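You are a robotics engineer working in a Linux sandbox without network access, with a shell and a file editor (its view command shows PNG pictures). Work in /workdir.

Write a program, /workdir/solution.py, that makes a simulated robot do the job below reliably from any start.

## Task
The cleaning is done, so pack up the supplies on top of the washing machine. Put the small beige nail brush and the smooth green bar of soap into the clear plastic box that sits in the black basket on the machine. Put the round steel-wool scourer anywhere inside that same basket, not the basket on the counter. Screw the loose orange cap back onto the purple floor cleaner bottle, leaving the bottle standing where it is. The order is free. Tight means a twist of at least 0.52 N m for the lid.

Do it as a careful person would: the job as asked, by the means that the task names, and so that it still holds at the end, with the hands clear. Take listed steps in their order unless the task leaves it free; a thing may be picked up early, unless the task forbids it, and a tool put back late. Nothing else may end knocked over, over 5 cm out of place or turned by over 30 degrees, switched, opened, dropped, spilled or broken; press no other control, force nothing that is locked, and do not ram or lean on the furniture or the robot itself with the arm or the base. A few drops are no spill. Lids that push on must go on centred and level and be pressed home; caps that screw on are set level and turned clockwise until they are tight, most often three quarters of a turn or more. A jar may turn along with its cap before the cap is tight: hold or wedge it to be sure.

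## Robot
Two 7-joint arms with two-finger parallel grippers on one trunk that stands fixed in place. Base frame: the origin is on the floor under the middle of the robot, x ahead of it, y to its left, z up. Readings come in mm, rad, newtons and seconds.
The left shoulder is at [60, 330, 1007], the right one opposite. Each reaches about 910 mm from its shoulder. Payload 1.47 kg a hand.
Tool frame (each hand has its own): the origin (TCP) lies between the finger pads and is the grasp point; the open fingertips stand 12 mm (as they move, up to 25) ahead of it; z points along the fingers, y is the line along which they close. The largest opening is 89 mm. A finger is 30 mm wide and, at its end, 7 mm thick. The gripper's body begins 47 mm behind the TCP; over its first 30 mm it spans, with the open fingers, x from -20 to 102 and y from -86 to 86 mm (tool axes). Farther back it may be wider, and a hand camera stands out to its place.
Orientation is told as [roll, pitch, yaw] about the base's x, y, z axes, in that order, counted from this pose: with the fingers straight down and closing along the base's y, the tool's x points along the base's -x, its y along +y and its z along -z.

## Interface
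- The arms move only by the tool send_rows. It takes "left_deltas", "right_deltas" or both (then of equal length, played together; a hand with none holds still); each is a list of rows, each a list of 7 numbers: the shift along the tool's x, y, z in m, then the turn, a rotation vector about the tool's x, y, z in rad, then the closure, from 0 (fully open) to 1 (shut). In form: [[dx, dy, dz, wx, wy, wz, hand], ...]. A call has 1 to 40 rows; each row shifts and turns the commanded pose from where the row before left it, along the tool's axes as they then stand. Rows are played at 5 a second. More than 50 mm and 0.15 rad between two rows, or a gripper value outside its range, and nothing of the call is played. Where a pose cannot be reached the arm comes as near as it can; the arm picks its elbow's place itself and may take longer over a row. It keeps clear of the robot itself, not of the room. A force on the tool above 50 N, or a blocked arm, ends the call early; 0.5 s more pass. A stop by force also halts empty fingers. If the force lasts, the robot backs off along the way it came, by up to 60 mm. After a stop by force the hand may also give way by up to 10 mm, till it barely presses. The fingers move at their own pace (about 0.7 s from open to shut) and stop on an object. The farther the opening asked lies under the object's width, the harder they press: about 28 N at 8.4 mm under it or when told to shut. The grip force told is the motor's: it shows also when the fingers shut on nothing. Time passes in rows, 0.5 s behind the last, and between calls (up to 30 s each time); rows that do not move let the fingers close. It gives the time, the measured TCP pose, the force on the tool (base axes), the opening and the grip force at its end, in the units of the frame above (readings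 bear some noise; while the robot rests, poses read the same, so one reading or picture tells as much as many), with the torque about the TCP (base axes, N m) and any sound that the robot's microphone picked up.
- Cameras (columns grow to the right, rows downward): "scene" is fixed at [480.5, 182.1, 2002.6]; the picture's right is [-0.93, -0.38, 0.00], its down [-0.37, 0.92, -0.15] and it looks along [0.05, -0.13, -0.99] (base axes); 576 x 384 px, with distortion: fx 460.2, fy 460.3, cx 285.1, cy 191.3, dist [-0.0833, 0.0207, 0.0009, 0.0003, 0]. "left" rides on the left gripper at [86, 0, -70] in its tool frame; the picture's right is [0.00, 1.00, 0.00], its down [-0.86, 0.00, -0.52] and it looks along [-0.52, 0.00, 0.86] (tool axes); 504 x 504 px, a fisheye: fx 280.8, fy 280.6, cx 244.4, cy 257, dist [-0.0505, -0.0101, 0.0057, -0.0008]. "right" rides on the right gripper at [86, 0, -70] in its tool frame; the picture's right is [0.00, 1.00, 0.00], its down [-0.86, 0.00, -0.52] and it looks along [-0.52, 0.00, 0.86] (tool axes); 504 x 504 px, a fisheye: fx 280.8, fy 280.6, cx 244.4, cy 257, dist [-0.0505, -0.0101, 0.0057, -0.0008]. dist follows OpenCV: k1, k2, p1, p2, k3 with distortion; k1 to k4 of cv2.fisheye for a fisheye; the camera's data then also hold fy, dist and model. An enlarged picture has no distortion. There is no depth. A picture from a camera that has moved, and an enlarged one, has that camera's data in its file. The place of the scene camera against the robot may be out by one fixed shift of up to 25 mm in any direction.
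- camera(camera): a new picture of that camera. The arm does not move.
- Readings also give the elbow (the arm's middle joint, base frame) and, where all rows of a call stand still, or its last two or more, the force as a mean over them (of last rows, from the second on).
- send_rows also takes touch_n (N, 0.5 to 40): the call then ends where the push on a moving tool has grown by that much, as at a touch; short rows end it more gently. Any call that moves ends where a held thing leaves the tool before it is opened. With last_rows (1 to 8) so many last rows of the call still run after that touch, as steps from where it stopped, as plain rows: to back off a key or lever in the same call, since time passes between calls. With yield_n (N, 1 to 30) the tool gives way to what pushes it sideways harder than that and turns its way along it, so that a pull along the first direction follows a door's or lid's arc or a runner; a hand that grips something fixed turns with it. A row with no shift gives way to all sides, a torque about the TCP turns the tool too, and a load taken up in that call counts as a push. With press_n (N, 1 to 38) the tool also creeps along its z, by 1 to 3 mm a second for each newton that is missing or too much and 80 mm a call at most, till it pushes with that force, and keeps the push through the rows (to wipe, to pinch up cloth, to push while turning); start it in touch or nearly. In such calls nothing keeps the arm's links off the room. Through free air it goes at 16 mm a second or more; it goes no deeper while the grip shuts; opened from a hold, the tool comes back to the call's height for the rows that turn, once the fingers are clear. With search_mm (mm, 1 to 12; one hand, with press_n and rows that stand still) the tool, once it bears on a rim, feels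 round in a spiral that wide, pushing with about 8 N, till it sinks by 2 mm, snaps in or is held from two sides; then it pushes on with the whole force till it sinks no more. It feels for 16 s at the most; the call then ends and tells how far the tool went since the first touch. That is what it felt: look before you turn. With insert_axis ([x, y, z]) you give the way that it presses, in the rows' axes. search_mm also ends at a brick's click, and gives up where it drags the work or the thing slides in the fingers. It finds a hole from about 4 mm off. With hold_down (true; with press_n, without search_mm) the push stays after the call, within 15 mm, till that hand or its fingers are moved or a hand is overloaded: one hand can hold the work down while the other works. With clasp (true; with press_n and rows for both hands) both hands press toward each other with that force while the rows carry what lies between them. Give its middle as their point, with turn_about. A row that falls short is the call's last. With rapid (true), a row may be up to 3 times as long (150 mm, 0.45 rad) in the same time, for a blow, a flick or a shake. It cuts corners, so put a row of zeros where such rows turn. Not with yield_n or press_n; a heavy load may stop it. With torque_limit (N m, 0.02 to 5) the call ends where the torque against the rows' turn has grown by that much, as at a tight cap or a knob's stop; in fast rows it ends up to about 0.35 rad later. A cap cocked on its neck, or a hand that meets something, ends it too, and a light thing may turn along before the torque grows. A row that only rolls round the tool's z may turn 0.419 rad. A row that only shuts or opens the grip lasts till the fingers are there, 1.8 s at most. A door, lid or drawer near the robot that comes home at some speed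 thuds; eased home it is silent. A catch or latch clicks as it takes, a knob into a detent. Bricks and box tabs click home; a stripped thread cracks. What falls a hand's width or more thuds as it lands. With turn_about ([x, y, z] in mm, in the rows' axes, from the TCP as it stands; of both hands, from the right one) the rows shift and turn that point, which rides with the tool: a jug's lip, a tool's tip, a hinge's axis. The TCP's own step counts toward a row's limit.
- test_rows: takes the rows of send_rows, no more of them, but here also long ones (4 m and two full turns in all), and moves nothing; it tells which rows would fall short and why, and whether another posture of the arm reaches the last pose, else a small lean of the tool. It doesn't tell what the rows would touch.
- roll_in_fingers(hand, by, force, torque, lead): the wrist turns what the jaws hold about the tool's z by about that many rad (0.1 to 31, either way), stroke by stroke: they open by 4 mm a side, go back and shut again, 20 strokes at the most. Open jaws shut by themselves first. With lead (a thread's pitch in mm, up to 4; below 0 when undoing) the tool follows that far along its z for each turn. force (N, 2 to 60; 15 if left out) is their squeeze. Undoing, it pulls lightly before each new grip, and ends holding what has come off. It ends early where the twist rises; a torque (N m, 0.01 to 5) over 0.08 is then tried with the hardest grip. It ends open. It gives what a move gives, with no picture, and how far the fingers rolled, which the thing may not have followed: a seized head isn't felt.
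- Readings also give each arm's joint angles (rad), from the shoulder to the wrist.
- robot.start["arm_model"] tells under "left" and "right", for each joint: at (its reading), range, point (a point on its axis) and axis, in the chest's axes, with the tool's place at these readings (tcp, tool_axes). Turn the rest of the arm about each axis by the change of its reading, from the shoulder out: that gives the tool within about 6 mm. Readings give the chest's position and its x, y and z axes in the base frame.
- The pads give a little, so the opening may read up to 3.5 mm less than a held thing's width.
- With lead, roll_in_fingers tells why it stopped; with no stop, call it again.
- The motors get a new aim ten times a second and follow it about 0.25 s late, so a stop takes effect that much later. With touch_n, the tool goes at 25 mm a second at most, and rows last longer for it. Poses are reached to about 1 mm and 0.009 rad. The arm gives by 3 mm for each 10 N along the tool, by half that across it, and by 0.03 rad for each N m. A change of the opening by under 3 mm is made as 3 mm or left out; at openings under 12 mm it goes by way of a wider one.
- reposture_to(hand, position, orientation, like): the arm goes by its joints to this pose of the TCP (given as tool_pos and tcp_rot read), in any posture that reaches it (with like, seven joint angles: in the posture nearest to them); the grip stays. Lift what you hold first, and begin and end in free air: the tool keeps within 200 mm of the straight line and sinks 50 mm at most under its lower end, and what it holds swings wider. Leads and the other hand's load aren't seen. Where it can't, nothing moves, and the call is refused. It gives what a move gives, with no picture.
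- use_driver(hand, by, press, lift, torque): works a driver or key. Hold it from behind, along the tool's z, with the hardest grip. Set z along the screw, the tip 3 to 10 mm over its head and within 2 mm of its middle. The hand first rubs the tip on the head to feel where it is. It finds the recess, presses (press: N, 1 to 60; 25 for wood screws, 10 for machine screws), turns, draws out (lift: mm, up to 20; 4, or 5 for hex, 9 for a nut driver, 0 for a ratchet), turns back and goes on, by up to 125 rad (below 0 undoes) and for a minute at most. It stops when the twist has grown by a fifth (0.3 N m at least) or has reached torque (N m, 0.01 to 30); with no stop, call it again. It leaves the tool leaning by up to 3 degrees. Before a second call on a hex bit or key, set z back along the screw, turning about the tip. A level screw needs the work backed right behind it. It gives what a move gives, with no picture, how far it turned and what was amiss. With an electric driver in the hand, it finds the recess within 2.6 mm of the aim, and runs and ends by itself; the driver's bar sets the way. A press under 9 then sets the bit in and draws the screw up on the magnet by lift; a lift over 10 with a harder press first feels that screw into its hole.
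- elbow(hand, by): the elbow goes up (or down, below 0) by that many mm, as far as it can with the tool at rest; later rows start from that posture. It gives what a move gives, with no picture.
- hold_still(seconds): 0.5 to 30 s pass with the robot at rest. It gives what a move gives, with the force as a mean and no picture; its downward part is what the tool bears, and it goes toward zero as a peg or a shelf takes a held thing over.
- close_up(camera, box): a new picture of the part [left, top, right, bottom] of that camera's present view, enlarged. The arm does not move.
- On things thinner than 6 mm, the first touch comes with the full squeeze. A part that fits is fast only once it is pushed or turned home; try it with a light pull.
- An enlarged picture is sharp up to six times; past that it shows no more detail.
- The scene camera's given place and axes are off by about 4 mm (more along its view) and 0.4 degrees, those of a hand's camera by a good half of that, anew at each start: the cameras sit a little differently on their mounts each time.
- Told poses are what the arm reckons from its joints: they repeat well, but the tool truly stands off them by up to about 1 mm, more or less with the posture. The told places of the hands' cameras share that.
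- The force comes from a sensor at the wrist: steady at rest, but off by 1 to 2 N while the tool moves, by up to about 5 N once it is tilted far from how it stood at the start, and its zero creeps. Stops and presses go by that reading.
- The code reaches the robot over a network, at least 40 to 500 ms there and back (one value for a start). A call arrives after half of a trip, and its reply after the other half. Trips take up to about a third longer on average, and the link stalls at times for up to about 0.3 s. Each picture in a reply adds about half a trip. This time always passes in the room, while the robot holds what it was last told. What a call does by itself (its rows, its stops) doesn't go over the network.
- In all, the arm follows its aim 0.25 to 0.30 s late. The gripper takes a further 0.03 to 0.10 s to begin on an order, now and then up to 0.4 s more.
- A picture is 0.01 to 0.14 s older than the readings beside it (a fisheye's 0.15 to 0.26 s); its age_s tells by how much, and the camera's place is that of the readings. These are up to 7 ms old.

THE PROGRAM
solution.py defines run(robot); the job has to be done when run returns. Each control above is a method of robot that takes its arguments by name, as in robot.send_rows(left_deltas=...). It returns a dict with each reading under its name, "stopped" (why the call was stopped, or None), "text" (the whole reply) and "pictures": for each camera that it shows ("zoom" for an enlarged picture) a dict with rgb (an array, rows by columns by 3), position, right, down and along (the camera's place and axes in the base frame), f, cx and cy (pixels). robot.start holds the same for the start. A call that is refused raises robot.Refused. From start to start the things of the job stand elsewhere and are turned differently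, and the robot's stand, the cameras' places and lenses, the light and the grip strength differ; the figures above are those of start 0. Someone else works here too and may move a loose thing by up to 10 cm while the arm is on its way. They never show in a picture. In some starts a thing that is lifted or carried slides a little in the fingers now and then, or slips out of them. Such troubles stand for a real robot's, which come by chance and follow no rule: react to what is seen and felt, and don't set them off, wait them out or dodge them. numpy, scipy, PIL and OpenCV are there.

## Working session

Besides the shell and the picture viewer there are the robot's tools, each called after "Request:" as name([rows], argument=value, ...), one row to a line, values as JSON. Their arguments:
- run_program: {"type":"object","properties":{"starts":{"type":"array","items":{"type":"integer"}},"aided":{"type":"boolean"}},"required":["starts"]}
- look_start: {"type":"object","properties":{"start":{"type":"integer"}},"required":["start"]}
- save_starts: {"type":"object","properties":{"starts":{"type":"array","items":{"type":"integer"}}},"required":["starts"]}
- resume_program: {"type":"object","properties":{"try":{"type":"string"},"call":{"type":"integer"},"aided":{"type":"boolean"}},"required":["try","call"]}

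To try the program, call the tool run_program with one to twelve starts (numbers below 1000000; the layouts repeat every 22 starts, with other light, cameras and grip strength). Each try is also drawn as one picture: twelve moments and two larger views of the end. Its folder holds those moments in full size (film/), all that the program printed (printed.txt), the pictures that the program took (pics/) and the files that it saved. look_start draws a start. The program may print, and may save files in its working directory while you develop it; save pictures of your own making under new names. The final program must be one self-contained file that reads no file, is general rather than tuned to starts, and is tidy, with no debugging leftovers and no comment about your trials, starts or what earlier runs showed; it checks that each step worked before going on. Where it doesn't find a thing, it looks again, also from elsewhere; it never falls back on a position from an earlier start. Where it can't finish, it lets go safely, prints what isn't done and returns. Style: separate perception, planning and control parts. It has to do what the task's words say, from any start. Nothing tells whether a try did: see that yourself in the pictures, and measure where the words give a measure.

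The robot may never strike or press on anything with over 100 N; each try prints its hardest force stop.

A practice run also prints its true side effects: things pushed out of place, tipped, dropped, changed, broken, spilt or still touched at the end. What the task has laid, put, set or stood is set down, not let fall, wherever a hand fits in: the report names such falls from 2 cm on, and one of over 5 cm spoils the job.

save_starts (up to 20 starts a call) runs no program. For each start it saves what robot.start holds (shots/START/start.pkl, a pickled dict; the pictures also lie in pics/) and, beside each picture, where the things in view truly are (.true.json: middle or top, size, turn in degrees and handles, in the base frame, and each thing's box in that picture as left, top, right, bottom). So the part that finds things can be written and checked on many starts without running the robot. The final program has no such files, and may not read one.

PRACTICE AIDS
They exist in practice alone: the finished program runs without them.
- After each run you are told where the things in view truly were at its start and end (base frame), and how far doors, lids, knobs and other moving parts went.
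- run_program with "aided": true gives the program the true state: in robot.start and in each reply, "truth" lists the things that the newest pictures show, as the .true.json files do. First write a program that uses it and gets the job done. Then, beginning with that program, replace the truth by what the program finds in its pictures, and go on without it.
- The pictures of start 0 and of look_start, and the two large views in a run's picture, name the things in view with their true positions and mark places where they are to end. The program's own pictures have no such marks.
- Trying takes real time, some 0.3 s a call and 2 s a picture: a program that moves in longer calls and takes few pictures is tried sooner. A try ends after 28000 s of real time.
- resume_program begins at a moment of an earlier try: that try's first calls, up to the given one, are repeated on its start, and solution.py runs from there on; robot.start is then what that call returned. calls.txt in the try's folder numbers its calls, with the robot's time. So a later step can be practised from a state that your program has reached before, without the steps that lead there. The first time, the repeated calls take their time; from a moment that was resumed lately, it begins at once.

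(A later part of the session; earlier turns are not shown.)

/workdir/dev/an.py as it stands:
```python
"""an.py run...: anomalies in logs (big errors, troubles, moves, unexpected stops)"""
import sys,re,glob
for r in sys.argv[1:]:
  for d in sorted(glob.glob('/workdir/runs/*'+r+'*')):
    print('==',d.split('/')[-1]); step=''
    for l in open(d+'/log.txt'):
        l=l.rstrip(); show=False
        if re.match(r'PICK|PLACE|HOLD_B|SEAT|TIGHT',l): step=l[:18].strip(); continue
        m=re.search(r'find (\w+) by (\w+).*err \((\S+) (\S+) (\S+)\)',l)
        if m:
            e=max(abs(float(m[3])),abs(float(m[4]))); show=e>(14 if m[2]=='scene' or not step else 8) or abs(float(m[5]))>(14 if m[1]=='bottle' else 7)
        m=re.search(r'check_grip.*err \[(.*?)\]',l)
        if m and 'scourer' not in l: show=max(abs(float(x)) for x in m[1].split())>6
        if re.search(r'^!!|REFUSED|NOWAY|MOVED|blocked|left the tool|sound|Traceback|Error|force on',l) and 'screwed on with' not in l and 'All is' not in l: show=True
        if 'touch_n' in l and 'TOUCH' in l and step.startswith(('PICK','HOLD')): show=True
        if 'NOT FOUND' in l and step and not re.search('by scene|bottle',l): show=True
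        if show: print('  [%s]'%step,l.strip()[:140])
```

Request:
run_program(starts=[185,186,187,188,189,190,191,192,193,194,195,196], aided=true)

```text
start 185: the program ran to its end; ended at 308 s after 184 calls; force stops 0; side effects: none; picture: runs/032_start185/film.png
truly, at the start (base frame, mm): nail brush middle [790.0, -210.0, 867.0], turned 90.0 degrees; clear box top [807.0, 105.0, 858.0], turned -145.0 degrees; bar of soap middle [539.0, -212.0, 867.0], turned 92.0 degrees; steel scourer middle [501.0, -39.0, 867.0], turned -106.0 degrees; spare basket middle [795.0, 126.0, 923.0], turned -145.0 degrees; cleaner bottle middle [494.0, 190.0, 975.0], turned 0.0 degrees; washer power button middle [488.0, -102.0, 850.0], slid to -0.0 (shut 0.0, open 2.0); washer start button middle [507.0, -137.0, 850.0], slid to -0.0 (shut 0.0, open 2.0); lid middle [500.0, 60.0, 862.0], turned 0.0 degrees
truly, at the end (base frame, mm): nail brush middle [835.0, 126.0, 875.0], turned 139.0 degrees; bar of soap middle [779.0, 88.0, 873.0], turned 128.0 degrees; steel scourer middle [795.0, 97.0, 903.0], turned 140.0 degrees; spare basket middle [795.0, 126.0, 923.0], turned -145.0 degrees; cleaner bottle middle [495.0, 189.0, 974.0], turned -1.0 degrees; lid middle [495.0, 189.0, 1090.0], turned -140.0 degrees; first louvre pane middle [275.0, 588.0, 1424.0], turned to 0.0 degrees (shut 0.0, open 55.0); laundry soap block middle [422.0, 631.0, 1382.0], turned 3.0 degrees; second louvre pane middle [275.0, 588.0, 1492.0], turned to 0.0 degrees (shut 0.0, open 55.0)
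truly, parts that move: washer power button slides from 0 (shut) to 2 (open) mm: -0 at the start, -0 to -0 on the way, -0 at the end; washer start button slides from 0 (shut) to 2 (open) mm: -0 at the start, -0 to -0 on the way, -0 at the end; washing machine lid turns from 0 (shut) to 98 (open) degrees: -0 at the start, -0 to -0 on the way, -0 at the end; washer water valve turns from 0 (shut) to 90 (open) degrees: -0 at the start, -0 to -0 on the way, -0 at the end; first louvre pane turns from 0 (shut) to 55 (open) degrees: 0 at the start, 0 to 0 on the way, 0 at the end; second louvre pane turns from 0 (shut) to 55 (open) degrees: 0 at the start, 0 to 0 on the way, 0 at the end
The cap is screwed on with 0.78 N m.
All is packed, and the cap is tight.
calls 184 time 308.0

start 186: the program ran to its end; ended at 255 s after 162 calls; force stops 0; side effects: none; picture: runs/032_start186/film.png
truly, at the start (base frame, mm): nail brush middle [690.0, -160.0, 867.0], turned 90.0 degrees; clear box top [680.0, 279.0, 858.0], turned 102.0 degrees; bar of soap middle [439.0, -162.0, 867.0], turned 92.0 degrees; steel scourer middle [400.0, -29.0, 869.0], turned 154.0 degrees; spare basket middle [704.0, 282.0, 923.0], turned 102.0 degrees; cleaner bottle middle [394.0, 241.0, 975.0], turned 1.0 degrees; checked cloth middle [493.0, -609.0, 933.0], its own corners [[498.0, -514.0, 861.0], [485.0, -708.0, 858.0], [511.0, -707.0, 894.0], [518.0, -504.0, 896.0]], 15% lying open
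truly, at the end (base frame, mm): nail brush middle [676.0, 321.0, 875.0], turned -127.0 degrees; clear box top [680.0, 279.0, 858.0], turned 102.0 degrees; bar of soap middle [689.0, 243.0, 873.0], turned -167.0 degrees; steel scourer middle [684.0, 257.0, 905.0], turned 91.0 degrees; spare basket middle [704.0, 282.0, 923.0], turned 102.0 degrees; cleaner bottle middle [396.0, 241.0, 974.0], turned 3.0 degrees; lid middle [396.0, 241.0, 1090.0], turned 87.0 degrees
truly, parts that move: washer power button slides from 0 (shut) to 2 (open) mm: -0 at the start, -0 to -0 on the way, -0 at the end; washer start button slides from 0 (shut) to 2 (open) mm: -0 at the start, -0 to -0 on the way, -0 at the end; washing machine lid turns from 0 (shut) to 98 (open) degrees: -0 at the start, -0 to -0 on the way, -0 at the end; washer water valve turns from 0 (shut) to 90 (open) degrees: -0 at the start, -0 to -0 on the way, -0 at the end
The cap is screwed on with 0.84 N m.
All is packed, and the cap is tight.
calls 158 time 255.2

start 187: the program ran to its end; ended at 231 s after 162 calls; force stops 0; side effects: none; picture: runs/032_start187/film.png
truly, at the start (base frame, mm): nail brush middle [690.0, -210.0, 867.0], turned 90.0 degrees; clear box top [835.0, 210.0, 858.0], turned -96.0 degrees; bar of soap middle [439.0, -211.0, 868.0], turned 92.0 degrees; steel scourer middle [383.0, -28.0, 867.0], turned 84.0 degrees; spare basket middle [810.0, 215.0, 923.0], turned -96.0 degrees; cleaner bottle middle [394.0, 190.0, 975.0], turned 0.0 degrees; lid middle [400.0, 60.0, 862.0], turned 0.0 degrees
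truly, at the end (base frame, mm): nail brush middle [831.0, 181.0, 875.0], turned 174.0 degrees; clear box top [835.0, 210.0, 858.0], turned -96.0 degrees; bar of soap middle [839.0, 245.0, 873.0], turned 173.0 degrees; steel scourer middle [835.0, 228.0, 903.0], turned -110.0 degrees; spare basket middle [810.0, 215.0, 923.0], turned -96.0 degrees; cleaner bottle middle [394.0, 189.0, 974.0], turned 7.0 degrees; lid middle [394.0, 189.0, 1090.0], turned -169.0 degrees; first louvre pane middle [175.0, 588.0, 1424.0], turned to 0.0 degrees (shut 0.0, open 55.0)
truly, parts that move: washer power button slides from 0 (shut) to 2 (open) mm: -0 at the start, -0 to -0 on the way, -0 at the end; washer start button slides from 0 (shut) to 2 (open) mm: -0 at the start, -0 to -0 on the way, -0 at the end; washing machine lid turns from 0 (shut) to 98 (open) degrees: -0 at the start, -0 to -0 on the way, -0 at the end; first louvre pane turns from 0 (shut) to 55 (open) degrees: 0 at the start, 0 to 0 on the way, 0 at the end
The cap is screwed on with 0.81 N m.
All is packed, and the cap is tight.
calls 162 time 230.9

start 188: the program ran to its end; ended at 347 s after 178 calls; force stops 0; side effects: none; picture: runs/032_start188/film.png
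truly, at the start (base frame, mm): nail brush middle [740.0, -160.0, 867.0], turned 90.0 degrees; clear box top [759.0, 187.0, 858.0], turned 18.0 degrees; bar of soap middle [489.0, -161.0, 867.0], turned 92.0 degrees; steel scourer middle [452.0, 13.0, 867.0], turned 109.0 degrees; spare basket middle [765.0, 164.0, 923.0], turned 18.0 degrees; cleaner bottle middle [444.0, 209.0, 975.0], turned -3.0 degrees; washer power button middle [438.0, -52.0, 850.0], slid to -0.0 (shut 0.0, open 2.0); washer start button middle [457.0, -87.0, 850.0], slid to -0.0 (shut 0.0, open 2.0); lid middle [450.0, 110.0, 862.0], turned 0.0 degrees
truly, at the end (base frame, mm): nail brush middle [794.0, 201.0, 875.0], turned -102.0 degrees; bar of soap middle [723.0, 175.0, 873.0], turned 110.0 degrees; steel scourer middle [741.0, 180.0, 904.0], turned -97.0 degrees; spare basket middle [765.0, 164.0, 923.0], turned 18.0 degrees; cleaner bottle middle [444.0, 208.0, 974.0], turned -3.0 degrees; lid middle [444.0, 208.0, 1090.0], turned 160.0 degrees; first louvre pane middle [225.0, 638.0, 1424.0], turned to 0.0 degrees (shut 0.0, open 55.0); laundry soap block middle [372.0, 681.0, 1382.0], turned 3.0 degrees; second louvre pane middle [225.0, 638.0, 1492.0], turned to 0.0 degrees (shut 0.0, open 55.0); louvre lever middle [216.0, 637.0, 1559.0], turned to 0.0 degrees (shut 0.0, open 55.0)
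truly, parts that move: washer power button slides from 0 (shut) to 2 (open) mm: -0 at the start, -0 to -0 on the way, -0 at the end; washer start button slides from 0 (shut) to 2 (open) mm: -0 at the start, -0 to -0 on the way, -0 at the end; washing machine lid turns from 0 (shut) to 98 (open) degrees: -0 at the start, -0 to -0 on the way, -0 at the end; first louvre pane turns from 0 (shut) to 55 (open) degrees: 0 at the start, 0 to 0 on the way, 0 at the end; second louvre pane turns from 0 (shut) to 55 (open) degrees: 0 at the start, 0 to 0 on the way, 0 at the end; louvre lever turns from 0 (shut) to 55 (open) degrees: 0 at the start, 0 to 0 on the way, 0 at the end
The cap is screwed on with 0.76 N m.
All is packed, and the cap is tight.
calls 178 time 346.3

start 189: the program ran to its end; ended at 292 s after 212 calls; force stops 0; side effects: none; picture: runs/032_start189/film.png
truly, at the start (base frame, mm): nail brush middle [690.0, -210.0, 867.0], turned 90.0 degrees; clear box top [739.0, 241.0, 858.0], turned 108.0 degrees; bar of soap middle [439.0, -211.0, 867.0], turned 92.0 degrees; steel scourer middle [410.0, -33.0, 867.0], turned 0.0 degrees; spare basket middle [762.0, 247.0, 923.0], turned 108.0 degrees; cleaner bottle middle [394.0, 190.0, 975.0], turned 0.0 degrees; washer power button middle [388.0, -102.0, 850.0], slid to -0.0 (shut 0.0, open 2.0); washer start button middle [407.0, -137.0, 850.0], slid to -0.0 (shut 0.0, open 2.0); lid middle [400.0, 60.0, 862.0], turned 0.0 degrees
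truly, at the end (base frame, mm): nail brush middle [754.0, 205.0, 875.0], turned 153.0 degrees; bar of soap middle [725.0, 277.0, 873.0], turned 18.0 degrees; steel scourer middle [728.0, 266.0, 905.0], turned -101.0 degrees; spare basket middle [762.0, 247.0, 923.0], turned 108.0 degrees; cleaner bottle middle [394.0, 188.0, 975.0], turned 6.0 degrees; lid middle [390.0, 188.0, 1090.0], turned -169.0 degrees; laundry soap block middle [322.0, 631.0, 1382.0], turned 3.0 degrees; first louvre pane middle [175.0, 588.0, 1424.0], turned to 0.0 degrees (shut 0.0, open 55.0); second louvre pane middle [175.0, 588.0, 1492.0], turned to 0.0 degrees (shut 0.0, open 55.0)
truly, parts that move: washer power button slides from 0 (shut) to 2 (open) mm: -0 at the start, -0 to -0 on the way, -0 at the end; washer start button slides from 0 (shut) to 2 (open) mm: -0 at the start, -0 to -0 on the way, -0 at the end; washing machine lid turns from 0 (shut) to 98 (open) degrees: -0 at the start, -0 to -0 on the way, -0 at the end; first louvre pane turns from 0 (shut) to 55 (open) degrees: 0 at the start, 0 to 0 on the way, 0 at the end; second louvre pane turns from 0 (shut) to 55 (open) degrees: 0 at the start, 0 to 0 on the way, 0 at the end
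The cap is screwed on with 0.89 N m.
Trouble: stopped in row 7 (left hand): the held thing left the tool; the commanded pose is now the measured one
Trouble: stopped (left hand): the held thing left the tool; the commanded pose is now the measured one
All is packed, and the cap is tight.
calls 211 time 291.6

start 190: the program ran to its end; ended at 369 s after 200 calls; force stops 0; side effects: none; picture: runs/032_start190/film.png
truly, at the start (base frame, mm): nail brush middle [690.0, -210.0, 867.0], turned 90.0 degrees; clear box top [615.0, 129.0, 858.0], turned 86.0 degrees; bar of soap middle [439.0, -212.0, 867.0], turned 92.0 degrees; steel scourer middle [401.0, -54.0, 867.0], turned -119.0 degrees; spare basket middle [639.0, 125.0, 923.0], turned 86.0 degrees; cleaner bottle middle [394.0, 190.0, 975.0], turned 0.0 degrees; lid middle [400.0, 60.0, 862.0], turned 0.0 degrees
truly, at the end (base frame, mm): nail brush middle [621.0, 164.0, 875.0], turned -139.0 degrees; clear box top [615.0, 129.0, 858.0], turned 86.0 degrees; bar of soap middle [613.0, 90.0, 873.0], turned 176.0 degrees; steel scourer middle [616.0, 101.0, 905.0], turned -26.0 degrees; spare basket middle [639.0, 125.0, 923.0], turned 86.0 degrees; cleaner bottle middle [393.0, 191.0, 974.0], turned 6.0 degrees; lid middle [393.0, 191.0, 1090.0], turned 153.0 degrees
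truly, parts that move: washer power button slides from 0 (shut) to 2 (open) mm: -0 at the start, -0 to -0 on the way, -0 at the end; washer start button slides from 0 (shut) to 2 (open) mm: -0 at the start, -0 to -0 on the way, -0 at the end; washing machine lid turns from 0 (shut) to 98 (open) degrees: -0 at the start, -0 to -0 on the way, -0 at the end; first louvre pane turns from 0 (shut) to 55 (open) degrees: 0 at the start, 0 to 0 on the way, 0 at the end; second louvre pane turns from 0 (shut) to 55 (open) degrees: 0 at the start, 0 to 0 on the way, 0 at the end; washer water valve turns from 0 (shut) to 90 (open) degrees: -0 at the start, -0 to -0 on the way, -0 at the end
The cap is screwed on with 0.79 N m.
Trouble: stopped in row 5 (left hand): the held thing left the tool; the commanded pose is now the measured one
All is packed, and the cap is tight.
calls 200 time 368.4

start 191: the program ran to its end; ended at 375 s after 261 calls; force stops 0; side effects: none; picture: runs/032_start191/film.png
truly, at the start (base frame, mm): nail brush middle [690.0, -210.0, 867.0], turned 90.0 degrees; clear box top [695.0, 133.0, 858.0], turned 63.0 degrees; bar of soap middle [439.0, -211.0, 868.0], turned 92.0 degrees; steel scourer middle [412.0, -87.0, 869.0], turned 8.0 degrees; spare basket middle [716.0, 121.0, 923.0], turned 63.0 degrees; cleaner bottle middle [411.0, 195.0, 974.0], turned -79.0 degrees; lid middle [400.0, 60.0, 862.0], turned 0.0 degrees; washer power button middle [388.0, -102.0, 850.0], slid to -0.0 (shut 0.0, open 2.0); washer start button middle [407.0, -137.0, 850.0], slid to -0.0 (shut 0.0, open 2.0)
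truly, at the end (base frame, mm): nail brush middle [711.0, 165.0, 875.0], turned 18.0 degrees; clear box top [695.0, 133.0, 858.0], turned 63.0 degrees; bar of soap middle [680.0, 98.0, 873.0], turned 153.0 degrees; steel scourer middle [686.0, 109.0, 904.0], turned 41.0 degrees; spare basket middle [716.0, 121.0, 923.0], turned 63.0 degrees; cleaner bottle middle [413.0, 193.0, 974.0], turned -80.0 degrees; lid middle [413.0, 193.0, 1090.0], turned 172.0 degrees; laundry soap block middle [322.0, 631.0, 1382.0], turned 3.0 degrees; first louvre pane middle [175.0, 588.0, 1424.0], turned to 0.0 degrees (shut 0.0, open 55.0); second louvre pane middle [175.0, 588.0, 1492.0], turned to 0.0 degrees (shut 0.0, open 55.0)
truly, parts that move: washer power button slides from 0 (shut) to 2 (open) mm: -0 at the start, -0 to -0 on the way, -0 at the end; washer start button slides from 0 (shut) to 2 (open) mm: -0 at the start, -0 to -0 on the way, -0 at the end; washing machine lid turns from 0 (shut) to 98 (open) degrees: -0 at the start, -0 to -0 on the way, -0 at the end; first louvre pane turns from 0 (shut) to 55 (open) degrees: 0 at the start, 0 to 0 on the way, 0 at the end; second louvre pane turns from 0 (shut) to 55 (open) degrees: 0 at the start, 0 to 0 on the way, 0 at the end; louvre lever turns from 0 (shut) to 55 (open) degrees: 0 at the start, 0 to 0 on the way, 0 at the end; washer water valve turns from 0 (shut) to 90 (open) degrees: -0 at the start, -0 to -0 on the way, -0 at the end
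The cap is screwed on with 0.78 N m.
Trouble: stopped in row 5 (left hand): the held thing left the tool; the commanded pose is now the measured one
Trouble: stopped in row 8 (right hand): the held thing left the tool; the commanded pose is now the measured one
All is packed, and the cap is tight.
calls 260 time 375.1

start 192: the program ran to its end; ended at 302 s after 162 calls; force stops 0; side effects: none; picture: runs/032_start192/film.png
truly, at the start (base frame, mm): nail brush middle [740.0, -210.0, 867.0], turned 90.0 degrees; clear box top [760.0, 127.0, 858.0], turned -47.0 degrees; bar of soap middle [489.0, -212.0, 867.0], turned 92.0 degrees; steel scourer middle [450.0, -72.0, 869.0], turned -81.0 degrees; spare basket middle [741.0, 112.0, 923.0], turned -47.0 degrees; cleaner bottle middle [444.0, 190.0, 975.0], turned 0.0 degrees; washer power button middle [438.0, -102.0, 850.0], slid to -0.0 (shut 0.0, open 2.0); washer start button middle [457.0, -137.0, 850.0], slid to -0.0 (shut 0.0, open 2.0); lid middle [450.0, 60.0, 862.0], turned 0.0 degrees; spare checked cloth middle [646.0, 37.0, 933.0], its own corners [[571.0, 109.0, 861.0], [709.0, -36.0, 859.0], [728.0, -22.0, 894.0], [594.0, 130.0, 895.0]], 17% lying open
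truly, at the end (base frame, mm): nail brush middle [781.0, 103.0, 875.0], turned -135.0 degrees; bar of soap middle [734.0, 154.0, 873.0], turned -138.0 degrees; steel scourer middle [747.0, 140.0, 902.0], turned 110.0 degrees; spare basket middle [741.0, 112.0, 923.0], turned -47.0 degrees; cleaner bottle middle [445.0, 187.0, 974.0], turned 4.0 degrees; lid middle [445.0, 187.0, 1090.0], turned 163.0 degrees; first louvre pane middle [225.0, 588.0, 1424.0], turned to 0.0 degrees (shut 0.0, open 55.0)
truly, parts that move: washer power button slides from 0 (shut) to 2 (open) mm: -0 at the start, -0 to -0 on the way, -0 at the end; washer start button slides from 0 (shut) to 2 (open) mm: -0 at the start, -0 to -0 on the way, -0 at the end; washing machine lid turns from 0 (shut) to 98 (open) degrees: -0 at the start, -0 to -0 on the way, -0 at the end; first louvre pane turns from 0 (shut) to 55 (open) degrees: 0 at the start, 0 to 0 on the way, 0 at the end; second louvre pane turns from 0 (shut) to 55 (open) degrees: 0 at the start, 0 to 0 on the way, 0 at the end; glass spray trigger turns from 0 (shut) to 20 (open) degrees: -0 at the start, -0 to -0 on the way, -0 at the end
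The cap is screwed on with 0.79 N m.
All is packed, and the cap is tight.
calls 161 time 302.1

start 193: the program ran to its end; ended at 326 s after 221 calls; force stops 0; side effects: none; picture: runs/032_start193/film.png
truly, at the start (base frame, mm): nail brush middle [740.0, -210.0, 867.0], turned 90.0 degrees; clear box top [759.0, 124.0, 858.0], turned -26.0 degrees; bar of soap middle [489.0, -211.0, 868.0], turned 92.0 degrees; steel scourer middle [452.0, -70.0, 869.0], turned 171.0 degrees; spare basket middle [746.0, 103.0, 923.0], turned -26.0 degrees; cleaner bottle middle [451.0, 159.0, 974.0], turned 120.0 degrees; washer power button middle [438.0, -102.0, 850.0], slid to -0.0 (shut 0.0, open 2.0); washer start button middle [457.0, -137.0, 850.0], slid to -0.0 (shut 0.0, open 2.0); lid middle [450.0, 60.0, 862.0], turned 0.0 degrees; spare checked cloth middle [683.0, -1.0, 933.0], its own corners [[588.0, 42.0, 861.0], [767.0, -47.0, 859.0], [780.0, -28.0, 893.0], [601.0, 69.0, 895.0]], 17% lying open; old coir scourer middle [125.0, 534.0, 1364.0]
truly, at the end (base frame, mm): nail brush middle [722.0, 144.0, 875.0], turned -157.0 degrees; clear box top [758.0, 124.0, 858.0], turned -26.0 degrees; bar of soap middle [793.0, 108.0, 873.0], turned -131.0 degrees; steel scourer middle [781.0, 114.0, 903.0], turned 134.0 degrees; spare basket middle [746.0, 103.0, 923.0], turned -26.0 degrees; cleaner bottle middle [450.0, 162.0, 974.0], turned 111.0 degrees; lid middle [450.0, 162.0, 1090.0], turned 168.0 degrees; old coir scourer middle [125.0, 534.0, 1364.0]; first louvre pane middle [225.0, 588.0, 1424.0], turned to 0.0 degrees (shut 0.0, open 55.0); laundry soap block middle [372.0, 631.0, 1382.0], turned 3.0 degrees; second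 louvre pane middle [225.0, 588.0, 1492.0], turned to 0.0 degrees (shut 0.0, open 55.0); louvre lever middle [216.0, 587.0, 1559.0], turned to 0.0 degrees (shut 0.0, open 55.0)
truly, parts that move: washer power button slides from 0 (shut) to 2 (open) mm: -0 at the start, -0 to -0 on the way, -0 at the end; washer start button slides from 0 (shut) to 2 (open) mm: -0 at the start, -0 to -0 on the way, -0 at the end; washing machine lid turns from 0 (shut) to 98 (open) degrees: -0 at the start, -0 to -0 on the way, -0 at the end; first louvre pane turns from 0 (shut) to 55 (open) degrees: 0 at the start, 0 to 0 on the way, 0 at the end; second louvre pane turns from 0 (shut) to 55 (open) degrees: 0 at the start, 0 to 0 on the way, 0 at the end; louvre lever turns from 0 (shut) to 55 (open) degrees: 0 at the start, 0 to 0 on the way, 0 at the end; fourth louvre pane turns from 0 (shut) to 55 (open) degrees: 0 at the start, 0 to 0 on the way, 0 at the end
The cap is screwed on with 0.76 N m.
Trouble: stopped in row 7 (right hand): the held thing left the tool; the commanded pose is now the measured one
All is packed, and the cap is tight.
calls 221 time 326.1

start 194: the program ran to its end; ended at 261 s after 182 calls; force stops 0; side effects: none; picture: runs/032_start194/film.png
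truly, at the start (base frame, mm): nail brush middle [790.0, -160.0, 867.0], turned 90.0 degrees; clear box top [790.0, 186.0, 858.0], turned 47.0 degrees; bar of soap middle [539.0, -161.0, 868.0], turned 92.0 degrees; steel scourer middle [504.0, -11.0, 867.0], turned 104.0 degrees; spare basket middle [806.0, 168.0, 923.0], turned 47.0 degrees; cleaner bottle middle [512.0, 271.0, 974.0], turned -94.0 degrees; washer power button middle [488.0, -52.0, 850.0], slid to -0.0 (shut 0.0, open 2.0); washer start button middle [507.0, -87.0, 850.0], slid to -0.0 (shut 0.0, open 2.0); lid middle [500.0, 110.0, 862.0], turned 0.0 degrees
truly, at the end (base frame, mm): nail brush middle [764.0, 157.0, 875.0], turned -179.0 degrees; bar of soap middle [817.0, 211.0, 873.0], turned 168.0 degrees; steel scourer middle [810.0, 202.0, 905.0], turned 4.0 degrees; spare basket middle [806.0, 168.0, 923.0], turned 47.0 degrees; cleaner bottle middle [514.0, 271.0, 974.0], turned -95.0 degrees; lid middle [514.0, 271.0, 1090.0], turned -138.0 degrees; first louvre pane middle [275.0, 638.0, 1424.0], turned to 0.0 degrees (shut 0.0, open 55.0); laundry soap block middle [422.0, 681.0, 1382.0], turned 3.0 degrees
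truly, parts that move: washer power button slides from 0 (shut) to 2 (open) mm: -0 at the start, -0 to -0 on the way, -0 at the end; washer start button slides from 0 (shut) to 2 (open) mm: -0 at the start, -0 to -0 on the way, -0 at the end; washing machine lid turns from 0 (shut) to 98 (open) degrees: -0 at the start, -0 to -0 on the way, -0 at the end; first louvre pane turns from 0 (shut) to 55 (open) degrees: 0 at the start, 0 to 0 on the way, 0 at the end; second louvre pane turns from 0 (shut) to 55 (open) degrees: 0 at the start, 0 to 0 on the way, 0 at the end; louvre lever turns from 0 (shut) to 55 (open) degrees: 0 at the start, 0 to 0 on the way, 0 at the end
The cap is screwed on with 0.82 N m.
All is packed, and the cap is tight.
calls 181 time 260.5

start 195: the program ran to its end; ended at 372 s after 250 calls; force stops 0; side effects: none; picture: runs/032_start195/film.png
truly, at the start (base frame, mm): nail brush middle [740.0, -210.0, 867.0], turned 90.0 degrees; clear box top [773.0, 97.0, 858.0], turned -10.0 degrees; bar of soap middle [489.0, -212.0, 867.0], turned 92.0 degrees; steel scourer middle [456.0, -50.0, 867.0], turned -140.0 degrees; spare basket middle [767.0, 74.0, 923.0], turned -10.0 degrees; cleaner bottle middle [444.0, 190.0, 975.0], turned 0.0 degrees; lid middle [450.0, 60.0, 862.0], turned 0.0 degrees
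truly, at the end (base frame, mm): nail brush middle [733.0, 103.0, 875.0], turned 125.0 degrees; clear box top [773.0, 97.0, 858.0], turned -10.0 degrees; bar of soap middle [813.0, 86.0, 873.0], turned 110.0 degrees; steel scourer middle [798.0, 94.0, 904.0], turned 79.0 degrees; spare basket middle [767.0, 74.0, 923.0], turned -10.0 degrees; cleaner bottle middle [444.0, 188.0, 974.0], turned 2.0 degrees; lid middle [444.0, 188.0, 1090.0], turned 174.0 degrees; first louvre pane middle [225.0, 588.0, 1424.0], turned to 0.0 degrees (shut 0.0, open 55.0)
truly, parts that move: washer power button slides from 0 (shut) to 2 (open) mm: -0 at the start, -0 to -0 on the way, -0 at the end; washer start button slides from 0 (shut) to 2 (open) mm: -0 at the start, -0 to -0 on the way, -0 at the end; washing machine lid turns from 0 (shut) to 98 (open) degrees: -0 at the start, -0 to -0 on the way, -0 at the end; washer water valve turns from 0 (shut) to 90 (open) degrees: -0 at the start, -0 to -0 on the way, -0 at the end; first louvre pane turns from 0 (shut) to 55 (open) degrees: 0 at the start, 0 to 0 on the way, 0 at the end
The cap is screwed on with 0.75 N m.
Trouble: stopped in row 5 (left hand): the held thing left the tool; the commanded pose is now the measured one
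Trouble: stopped in row 7 (left hand): the held thing left the tool; the commanded pose is now the measured one
All is packed, and the cap is tight.
calls 250 time 371.9

start 196: the program ran to its end; ended at 373 s after 206 calls; force stops 0; side effects: none; picture: runs/032_start196/film.png
truly, at the start (base frame, mm): nail brush middle [740.0, -210.0, 867.0], turned 90.0 degrees; clear box top [787.0, 125.0, 858.0], turned -59.0 degrees; bar of soap middle [489.0, -211.0, 868.0], turned 92.0 degrees; steel scourer middle [452.0, -51.0, 867.0], turned -96.0 degrees; spare basket middle [766.0, 115.0, 923.0], turned -59.0 degrees; cleaner bottle middle [443.0, 206.0, 974.0], turned 87.0 degrees; washer power button middle [438.0, -102.0, 850.0], slid to -0.0 (shut 0.0, open 2.0); washer start button middle [457.0, -137.0, 850.0], slid to -0.0 (shut 0.0, open 2.0); lid middle [450.0, 60.0, 862.0], turned 0.0 degrees; spare checked cloth middle [656.0, 61.0, 933.0], its own corners [[599.0, 148.0, 861.0], [703.0, -23.0, 859.0], [724.0, -14.0, 894.0], [625.0, 164.0, 895.0]], 17% lying open
truly, at the end (base frame, mm): nail brush middle [805.0, 94.0, 875.0], turned -178.0 degrees; bar of soap middle [768.0, 157.0, 873.0], turned -150.0 degrees; steel scourer middle [777.0, 143.0, 903.0], turned 69.0 degrees; spare basket middle [766.0, 115.0, 923.0], turned -59.0 degrees; cleaner bottle middle [441.0, 207.0, 974.0], turned 90.0 degrees; lid middle [441.0, 207.0, 1090.0], turned 162.0 degrees; first louvre pane middle [225.0, 588.0, 1424.0], turned to 0.0 degrees (shut 0.0, open 55.0)
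truly, parts that move: washer power button slides from 0 (shut) to 2 (open) mm: -0 at the start, -0 to -0 on the way, -0 at the end; washer start button slides from 0 (shut) to 2 (open) mm: -0 at the start, -0 to -0 on the way, -0 at the end; washing machine lid turns from 0 (shut) to 98 (open) degrees: -0 at the start, -0 to -0 on the way, -0 at the end; first louvre pane turns from 0 (shut) to 55 (open) degrees: 0 at the start, 0 to 0 on the way, 0 at the end; second louvre pane turns from 0 (shut) to 55 (open) degrees: 0 at the start, 0 to 0 on the way, 0 at the end; louvre lever turns from 0 (shut) to 55 (open) degrees: 0 at the start, 0 to 0 on the way, 0 at the end; fourth louvre pane turns from 0 (shut) to 55 (open) degrees: 0 at the start, 0 to 0 on the way, 0 at the end
The cap is screwed on with 0.78 N m.
Trouble: stopped in row 7 (left hand): the held thing left the tool; the commanded pose is now the measured one
All is packed, and the cap is tight.
calls 206 time 372.9
```

```bash
cd /workdir && cat src/*.py > keep/v032.py && python3 dev/an.py 032 | grep -v "stopped in row\|^== .*xx" | cut -c1-150 | head -70; grep -h "3 views" runs/032*/log.txt | cut -c1-130
```

```text
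== 032_start185
== 032_start186
  [HOLD_BOTTLE left] REFUSED reposture_to it found no way there; nothing moved right [0.97, 0.48, 0.66, 1.62, -1.36, 1.47, -1.15]
  [HOLD_BOTTLE left] REFUSED reposture_to it found no way there; nothing moved right [0.97, 0.48, 0.66, 1.62, -1.36, 1.47, -1.15]
  [HOLD_BOTTLE left] REFUSED reposture_to it found no way there; nothing moved right [1.93, 0.45, -0.58, 1.65, -0.91, 1.11, -1.29]
  [HOLD_BOTTLE left] REFUSED reposture_to it found no way there; nothing moved right [1.93, 0.45, -0.58, 1.65, -0.91, 1.11, -1.29]
  [PLACE left] check_grip soap change [-4.2  0.   4.9] -7.3 shift -2.0 err [ 0.8 -0.8  6.2] tilt 12
  [PLACE left] check_grip soap change [0. 0. 0.] 0.0 shift -1.5 err [-0.7  0.1  6.5] tilt 14
== 032_start187
  [HOLD_BOTTLE left] find bottle by right #35 (403 189 178) err (9 -1 -2) tilt 2 z 975
  [PICK left brush -3] ** MOVED brush [ 690. -210.  867.] [ 683. -210.  867.] 90.0 89.0 0
== 032_start188
== 032_start189
  [PLACE left] REFUSED reposture_to it found no way there; nothing moved left [0.13, 0.59, -0.0, 0.97, -0.11, 1.54, 0.46]
  [PICK left brush -3] ** MOVED brush [ 690. -210.  867.] [ 683. -211.  867.] 90.0 90.0 0
  [PLACE left] #181 t248 repost l  [ 558.8   42.  1056.5] w 44.0 0.1 F [0.1, 0.6, 0.2] -0.01 stopped (left hand): the held thing left the tool
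  [PLACE left] !! Trouble: stopped (left hand): the held thing left the tool; the commanded pose is now the measured one
== 032_start190
  [HOLD_BOTTLE left] NOWAY right 4
  [HOLD_BOTTLE left] find bottle by right #37 (405 195 -0) err (11 5 -0) tilt 2 z 975
  [PICK left brush -2] NOWAY left 0
== 032_start191
  [HOLD_BOTTLE left] find bottle by right #36 (406 204 113) err (-5 9 12) tilt 0 z 974
  [PICK left brush -2] NOWAY left 0
  [PLACE right] REFUSED reposture_to it found no way there; nothing moved right [0.46, -0.18, 0.05, 1.84, -1.16, 0.98, -0.85]
  [PLACE right] ** MOVED brush [555. -46. 874.] [547. -47. 867.] 92.0 87.0 180
== 032_start192
  [HOLD_BOTTLE left] find bottle by right #38 (456 189 176) err (12 -1 -4) tilt 2 z 975
  [PLACE right] REFUSED reposture_to it found no way there; nothing moved right [0.58, 0.77, 0.02, 0.94, -0.36, 0.78, -0.07]
  [PICK left scourer] find bottle by left #140 (446 173 184) err (1 -14 -0) tilt 0 z 974
== 032_start193
  [PICK right brush -] find brush by right #127 NOT FOUND
  [PICK right brush -] find brush by left #132 NOT FOUND
  [PICK right brush -] NOWAY right 0
  [PLACE right] check_grip brush change [-0.7  0.  22.4] 0.9 shift -1.9 err [-0.6 -0.4 12.3] tilt 177
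  [PLACE right] check_grip brush change [0. 0. 0.] 0.0 shift -1.5 err [-0.8 -0.7 11.8] tilt 177
  [PLACE right] check_grip brush change [0. 0. 0.] 0.0 shift -1.6 err [-0.7 -0.8 12.4] tilt 177
  [PLACE left] check_grip brush change [-3.3  0.  13. ] -0.6 shift 3.8 err [-3.5 -0.2 12.4] tilt 175
  [PLACE left] check_grip brush change [0. 0. 0.] 0.0 shift 3.2 err [-2.5  0.2 12.9] tilt 179
== 032_start194
  [PLACE left] ** MOVED soap [816. 211. 879.] [817. 213. 873.] 167.0 168.0 11
  [PLACE left] REFUSED reposture_to it found no way there; nothing moved left [0.2, 0.58, 0.01, 1.04, -0.13, 1.06, 0.01]
== 032_start195
  [PLACE left] check_grip soap change [0. 0. 0.] 0.0 shift -1.3 err [-0.7  1.   6.4] tilt 11
== 032_start196
  [PLACE left] check_grip soap change [-6.8  0.  12.2] -9.6 shift -0.7 err [-5.8  0.4  8.7] tilt 4
  [PLACE left] check_grip soap change [0. 0. 0.] 0.0 shift -0.7 err [-6.   0.2  8.4] tilt 10
  [PLACE left] check_grip brush change [-2.7  0.   8. ] -1.2 shift -1.3 err [-4.7 -0.6  6.2] tilt 10
  [PLACE left] check_grip brush change [0. 0. 0.] 0.0 shift -0.3 err [-4.5  0.1  6.7] tilt 8
    fit_tumbled soap 3 views #111 share 0.69 pitch 0 roll -16 yaw 96 z 850 err [-3. -1.  0.] tilt 16 true 0 
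    fit_tumbled soap 3 views #116 share 0.71 pitch -4 roll -12 yaw 93 z 850 err [-1.  1. -2.] tilt 12 true 5 
    fit_tumbled soap 3 views #114 share 0.72 pitch -4 roll -11 yaw 94 z 850 err [ 0. -1. -2.] tilt 12 true 5 
    fit_tumbled brush 3 views #176 share 0.92 pitch 0 roll -75 yaw 102 z 850 err [0. 3. 0.] tilt 75 true 77 
    fit_tumbled brush 3 views #210 share 0.90 pitch 0 roll 180 yaw 88 z 850 err [-1.  1.  0.] tilt 180 true 180 
    fit_tumbled brush 3 views #163 share 0.78 pitch 0 roll 0 yaw 121 z 850 err [2. 3. 0.] tilt 0 true 0 
    fit_tumbled brush 3 views #196 share 0.80 pitch 0 roll -0 yaw 126 z 850 err [2. 2. 0.] tilt 0 true 0 
    fit_tumbled soap 3 views #109 share 0.76 pitch 0 roll -12 yaw 109 z 850 err [0. 1. 0.] tilt 12 true 0 
```

```bash
cd /workdir && f=runs/032_start193/log.txt; n=$(grep -n "^PICK .* brush" $f | head -1 | cut -d: -f1); sed -n "$n,+52p" $f | grep -v "repost\|fit_scourer" | cut -c1-150
```

```text
PICK right brush -30
  #109 t168 send_r r  [ 194.6 -564.  1289.8] w 64.3 0.1 F [-0.3, -0.5, 0.4] 0.0 
    fit_thing 0.96 (739 -208) 
    find brush by right #113 (739 -208 90) err (-1 2 0) tilt 0 z 867 
  #114 t176 send_r r  [ 734.2 -199.3  940.7] w 64.3 0.2 F [0.2, -0.2, 0.5] 0.0 
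    fit_thing 0.98 (739 -209) 
    find brush by right #116 (739 -209 90) err (-1 1 0) tilt 0 z 867 
  #117 t177 send_r r  [ 734.9 -199.9  939.6] w 64.3 0.0 F [-0.3, -0.1, 0.6] 0.05 
  #118 t180 send_r r {'touch_n': 3} [ 733.8 -201.1  890.4] w 64.3 0.0 F [0.0, -0.4, 0.4] 0.02 
  #119 t181 send_r r  [ 733.7 -201.3  889.5] w 36.7 27.9 F [-0.2, -0.6, 0.6] 0.04 
  #120 t183 send_r r  [ 729.2 -202.1  951.2] w 24.5 0.2 F [0.3, -0.3, 0.3] 0.0 stopped in row 7 (right hand): the held thing left the tool
!! Trouble: stopped in row 7 (right hand): the held thing left the tool; the commanded pose is now the measured one
RECOVER
  #121 t185 hold_s r  [ 729.2 -202.1  951.2] w 24.5 0.0 F [-0.3, -0.1, 0.7] 0.04 
  #122 t187 send_r r  [ 729.2 -202.1  951.2] w 64.3 0.1 F [-0.2, -0.2, 0.7] 0.04 
  #123 t188 send_r r  [ 708.2 -206.   993.4] w 64.3 0.1 F [0.1, 0.0, 0.5] 0.01 
    find box by scene #124 (758 122 154) err (-0 -2 -0) tilt None z 858 
    find bottle by scene #125 (449 163 -58) err (-1 1 11) tilt 0 z 974 
SEEK ['brush']
    fit_tumbled brush 1 views #127 share 0.31 pitch 26 roll -118 yaw 98 z 850 err [-7.  0.  0.] tilt 115 true 180 
    find brush by right #127 NOT FOUND 
    fit_tumbled brush 1 views #129 share 0.30 pitch -6 roll 55 yaw 0 z 850 err [-316.  510.    0.] tilt 55 true 180 
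    fit_tumbled brush 1 views #130 share 0.23 pitch -64 roll 114 yaw 8 z 850 err [-367.  510.    0.] tilt 100 true 180 
    fit_tumbled brush 1 views #131 share 0.43 pitch 0 roll 90 yaw 0 z 860 err [-243.  534.   10.] tilt 90 true 180 
    fit_tumbled brush 1 views #132 share 0.21 pitch -7 roll -103 yaw 105 z 856 err [-316.  235.    6.] tilt 103 true 180 
    find brush by left #132 NOT FOUND 
    fit_tumbled brush 1 views #134 share 0.55 pitch -11 roll 45 yaw 108 z 850 err [-9. -5.  0.] tilt 46 true 180 
    fit_tumbled brush 1 views #135 share 0.30 pitch 0 roll -90 yaw -0 z 850 err [-105.  486.    0.] tilt 90 true 180 
    fit_tumbled brush 1 views #136 share 0.20 pitch 19 roll 66 yaw 4 z 850 err [-186.  495.    0.] tilt 67 true 180 
    fit_tumbled brush 1 views #137 share 0.22 pitch 0 roll 0 yaw -2 z 850 err [-26. 486.   0.] tilt 0 true 180 
    find brush by scene #137 (813 -204 108) err (-9 -5 2) tilt 180 z 867 
REST left
REST right
    plan_grip brush left None 
    plan_grip brush right -30 1.1s
REST left
PICK right brush -30
    fit_thing 0.44 (811 -200) 
    fit_thing 0.71 (821 -200) 
    find brush by right #145 (821 -200 104) err (-1 -1 -2) tilt 180 z 867 
  #146 t208 send_r r  [ 778.5 -205.9  991.8] w 64.3 0.0 F [-0.2, -0.6, 0.5] 0.06 
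  #147 t209 send_r r  [ 778.6 -207.5  991.8] w 64.3 0.2 F [-0.2, -0.8, 0.7] 0.07 
  NOWAY right 0
SET_ASIDE brush
    plan_grip brush right 0 2.1s
REST left
```

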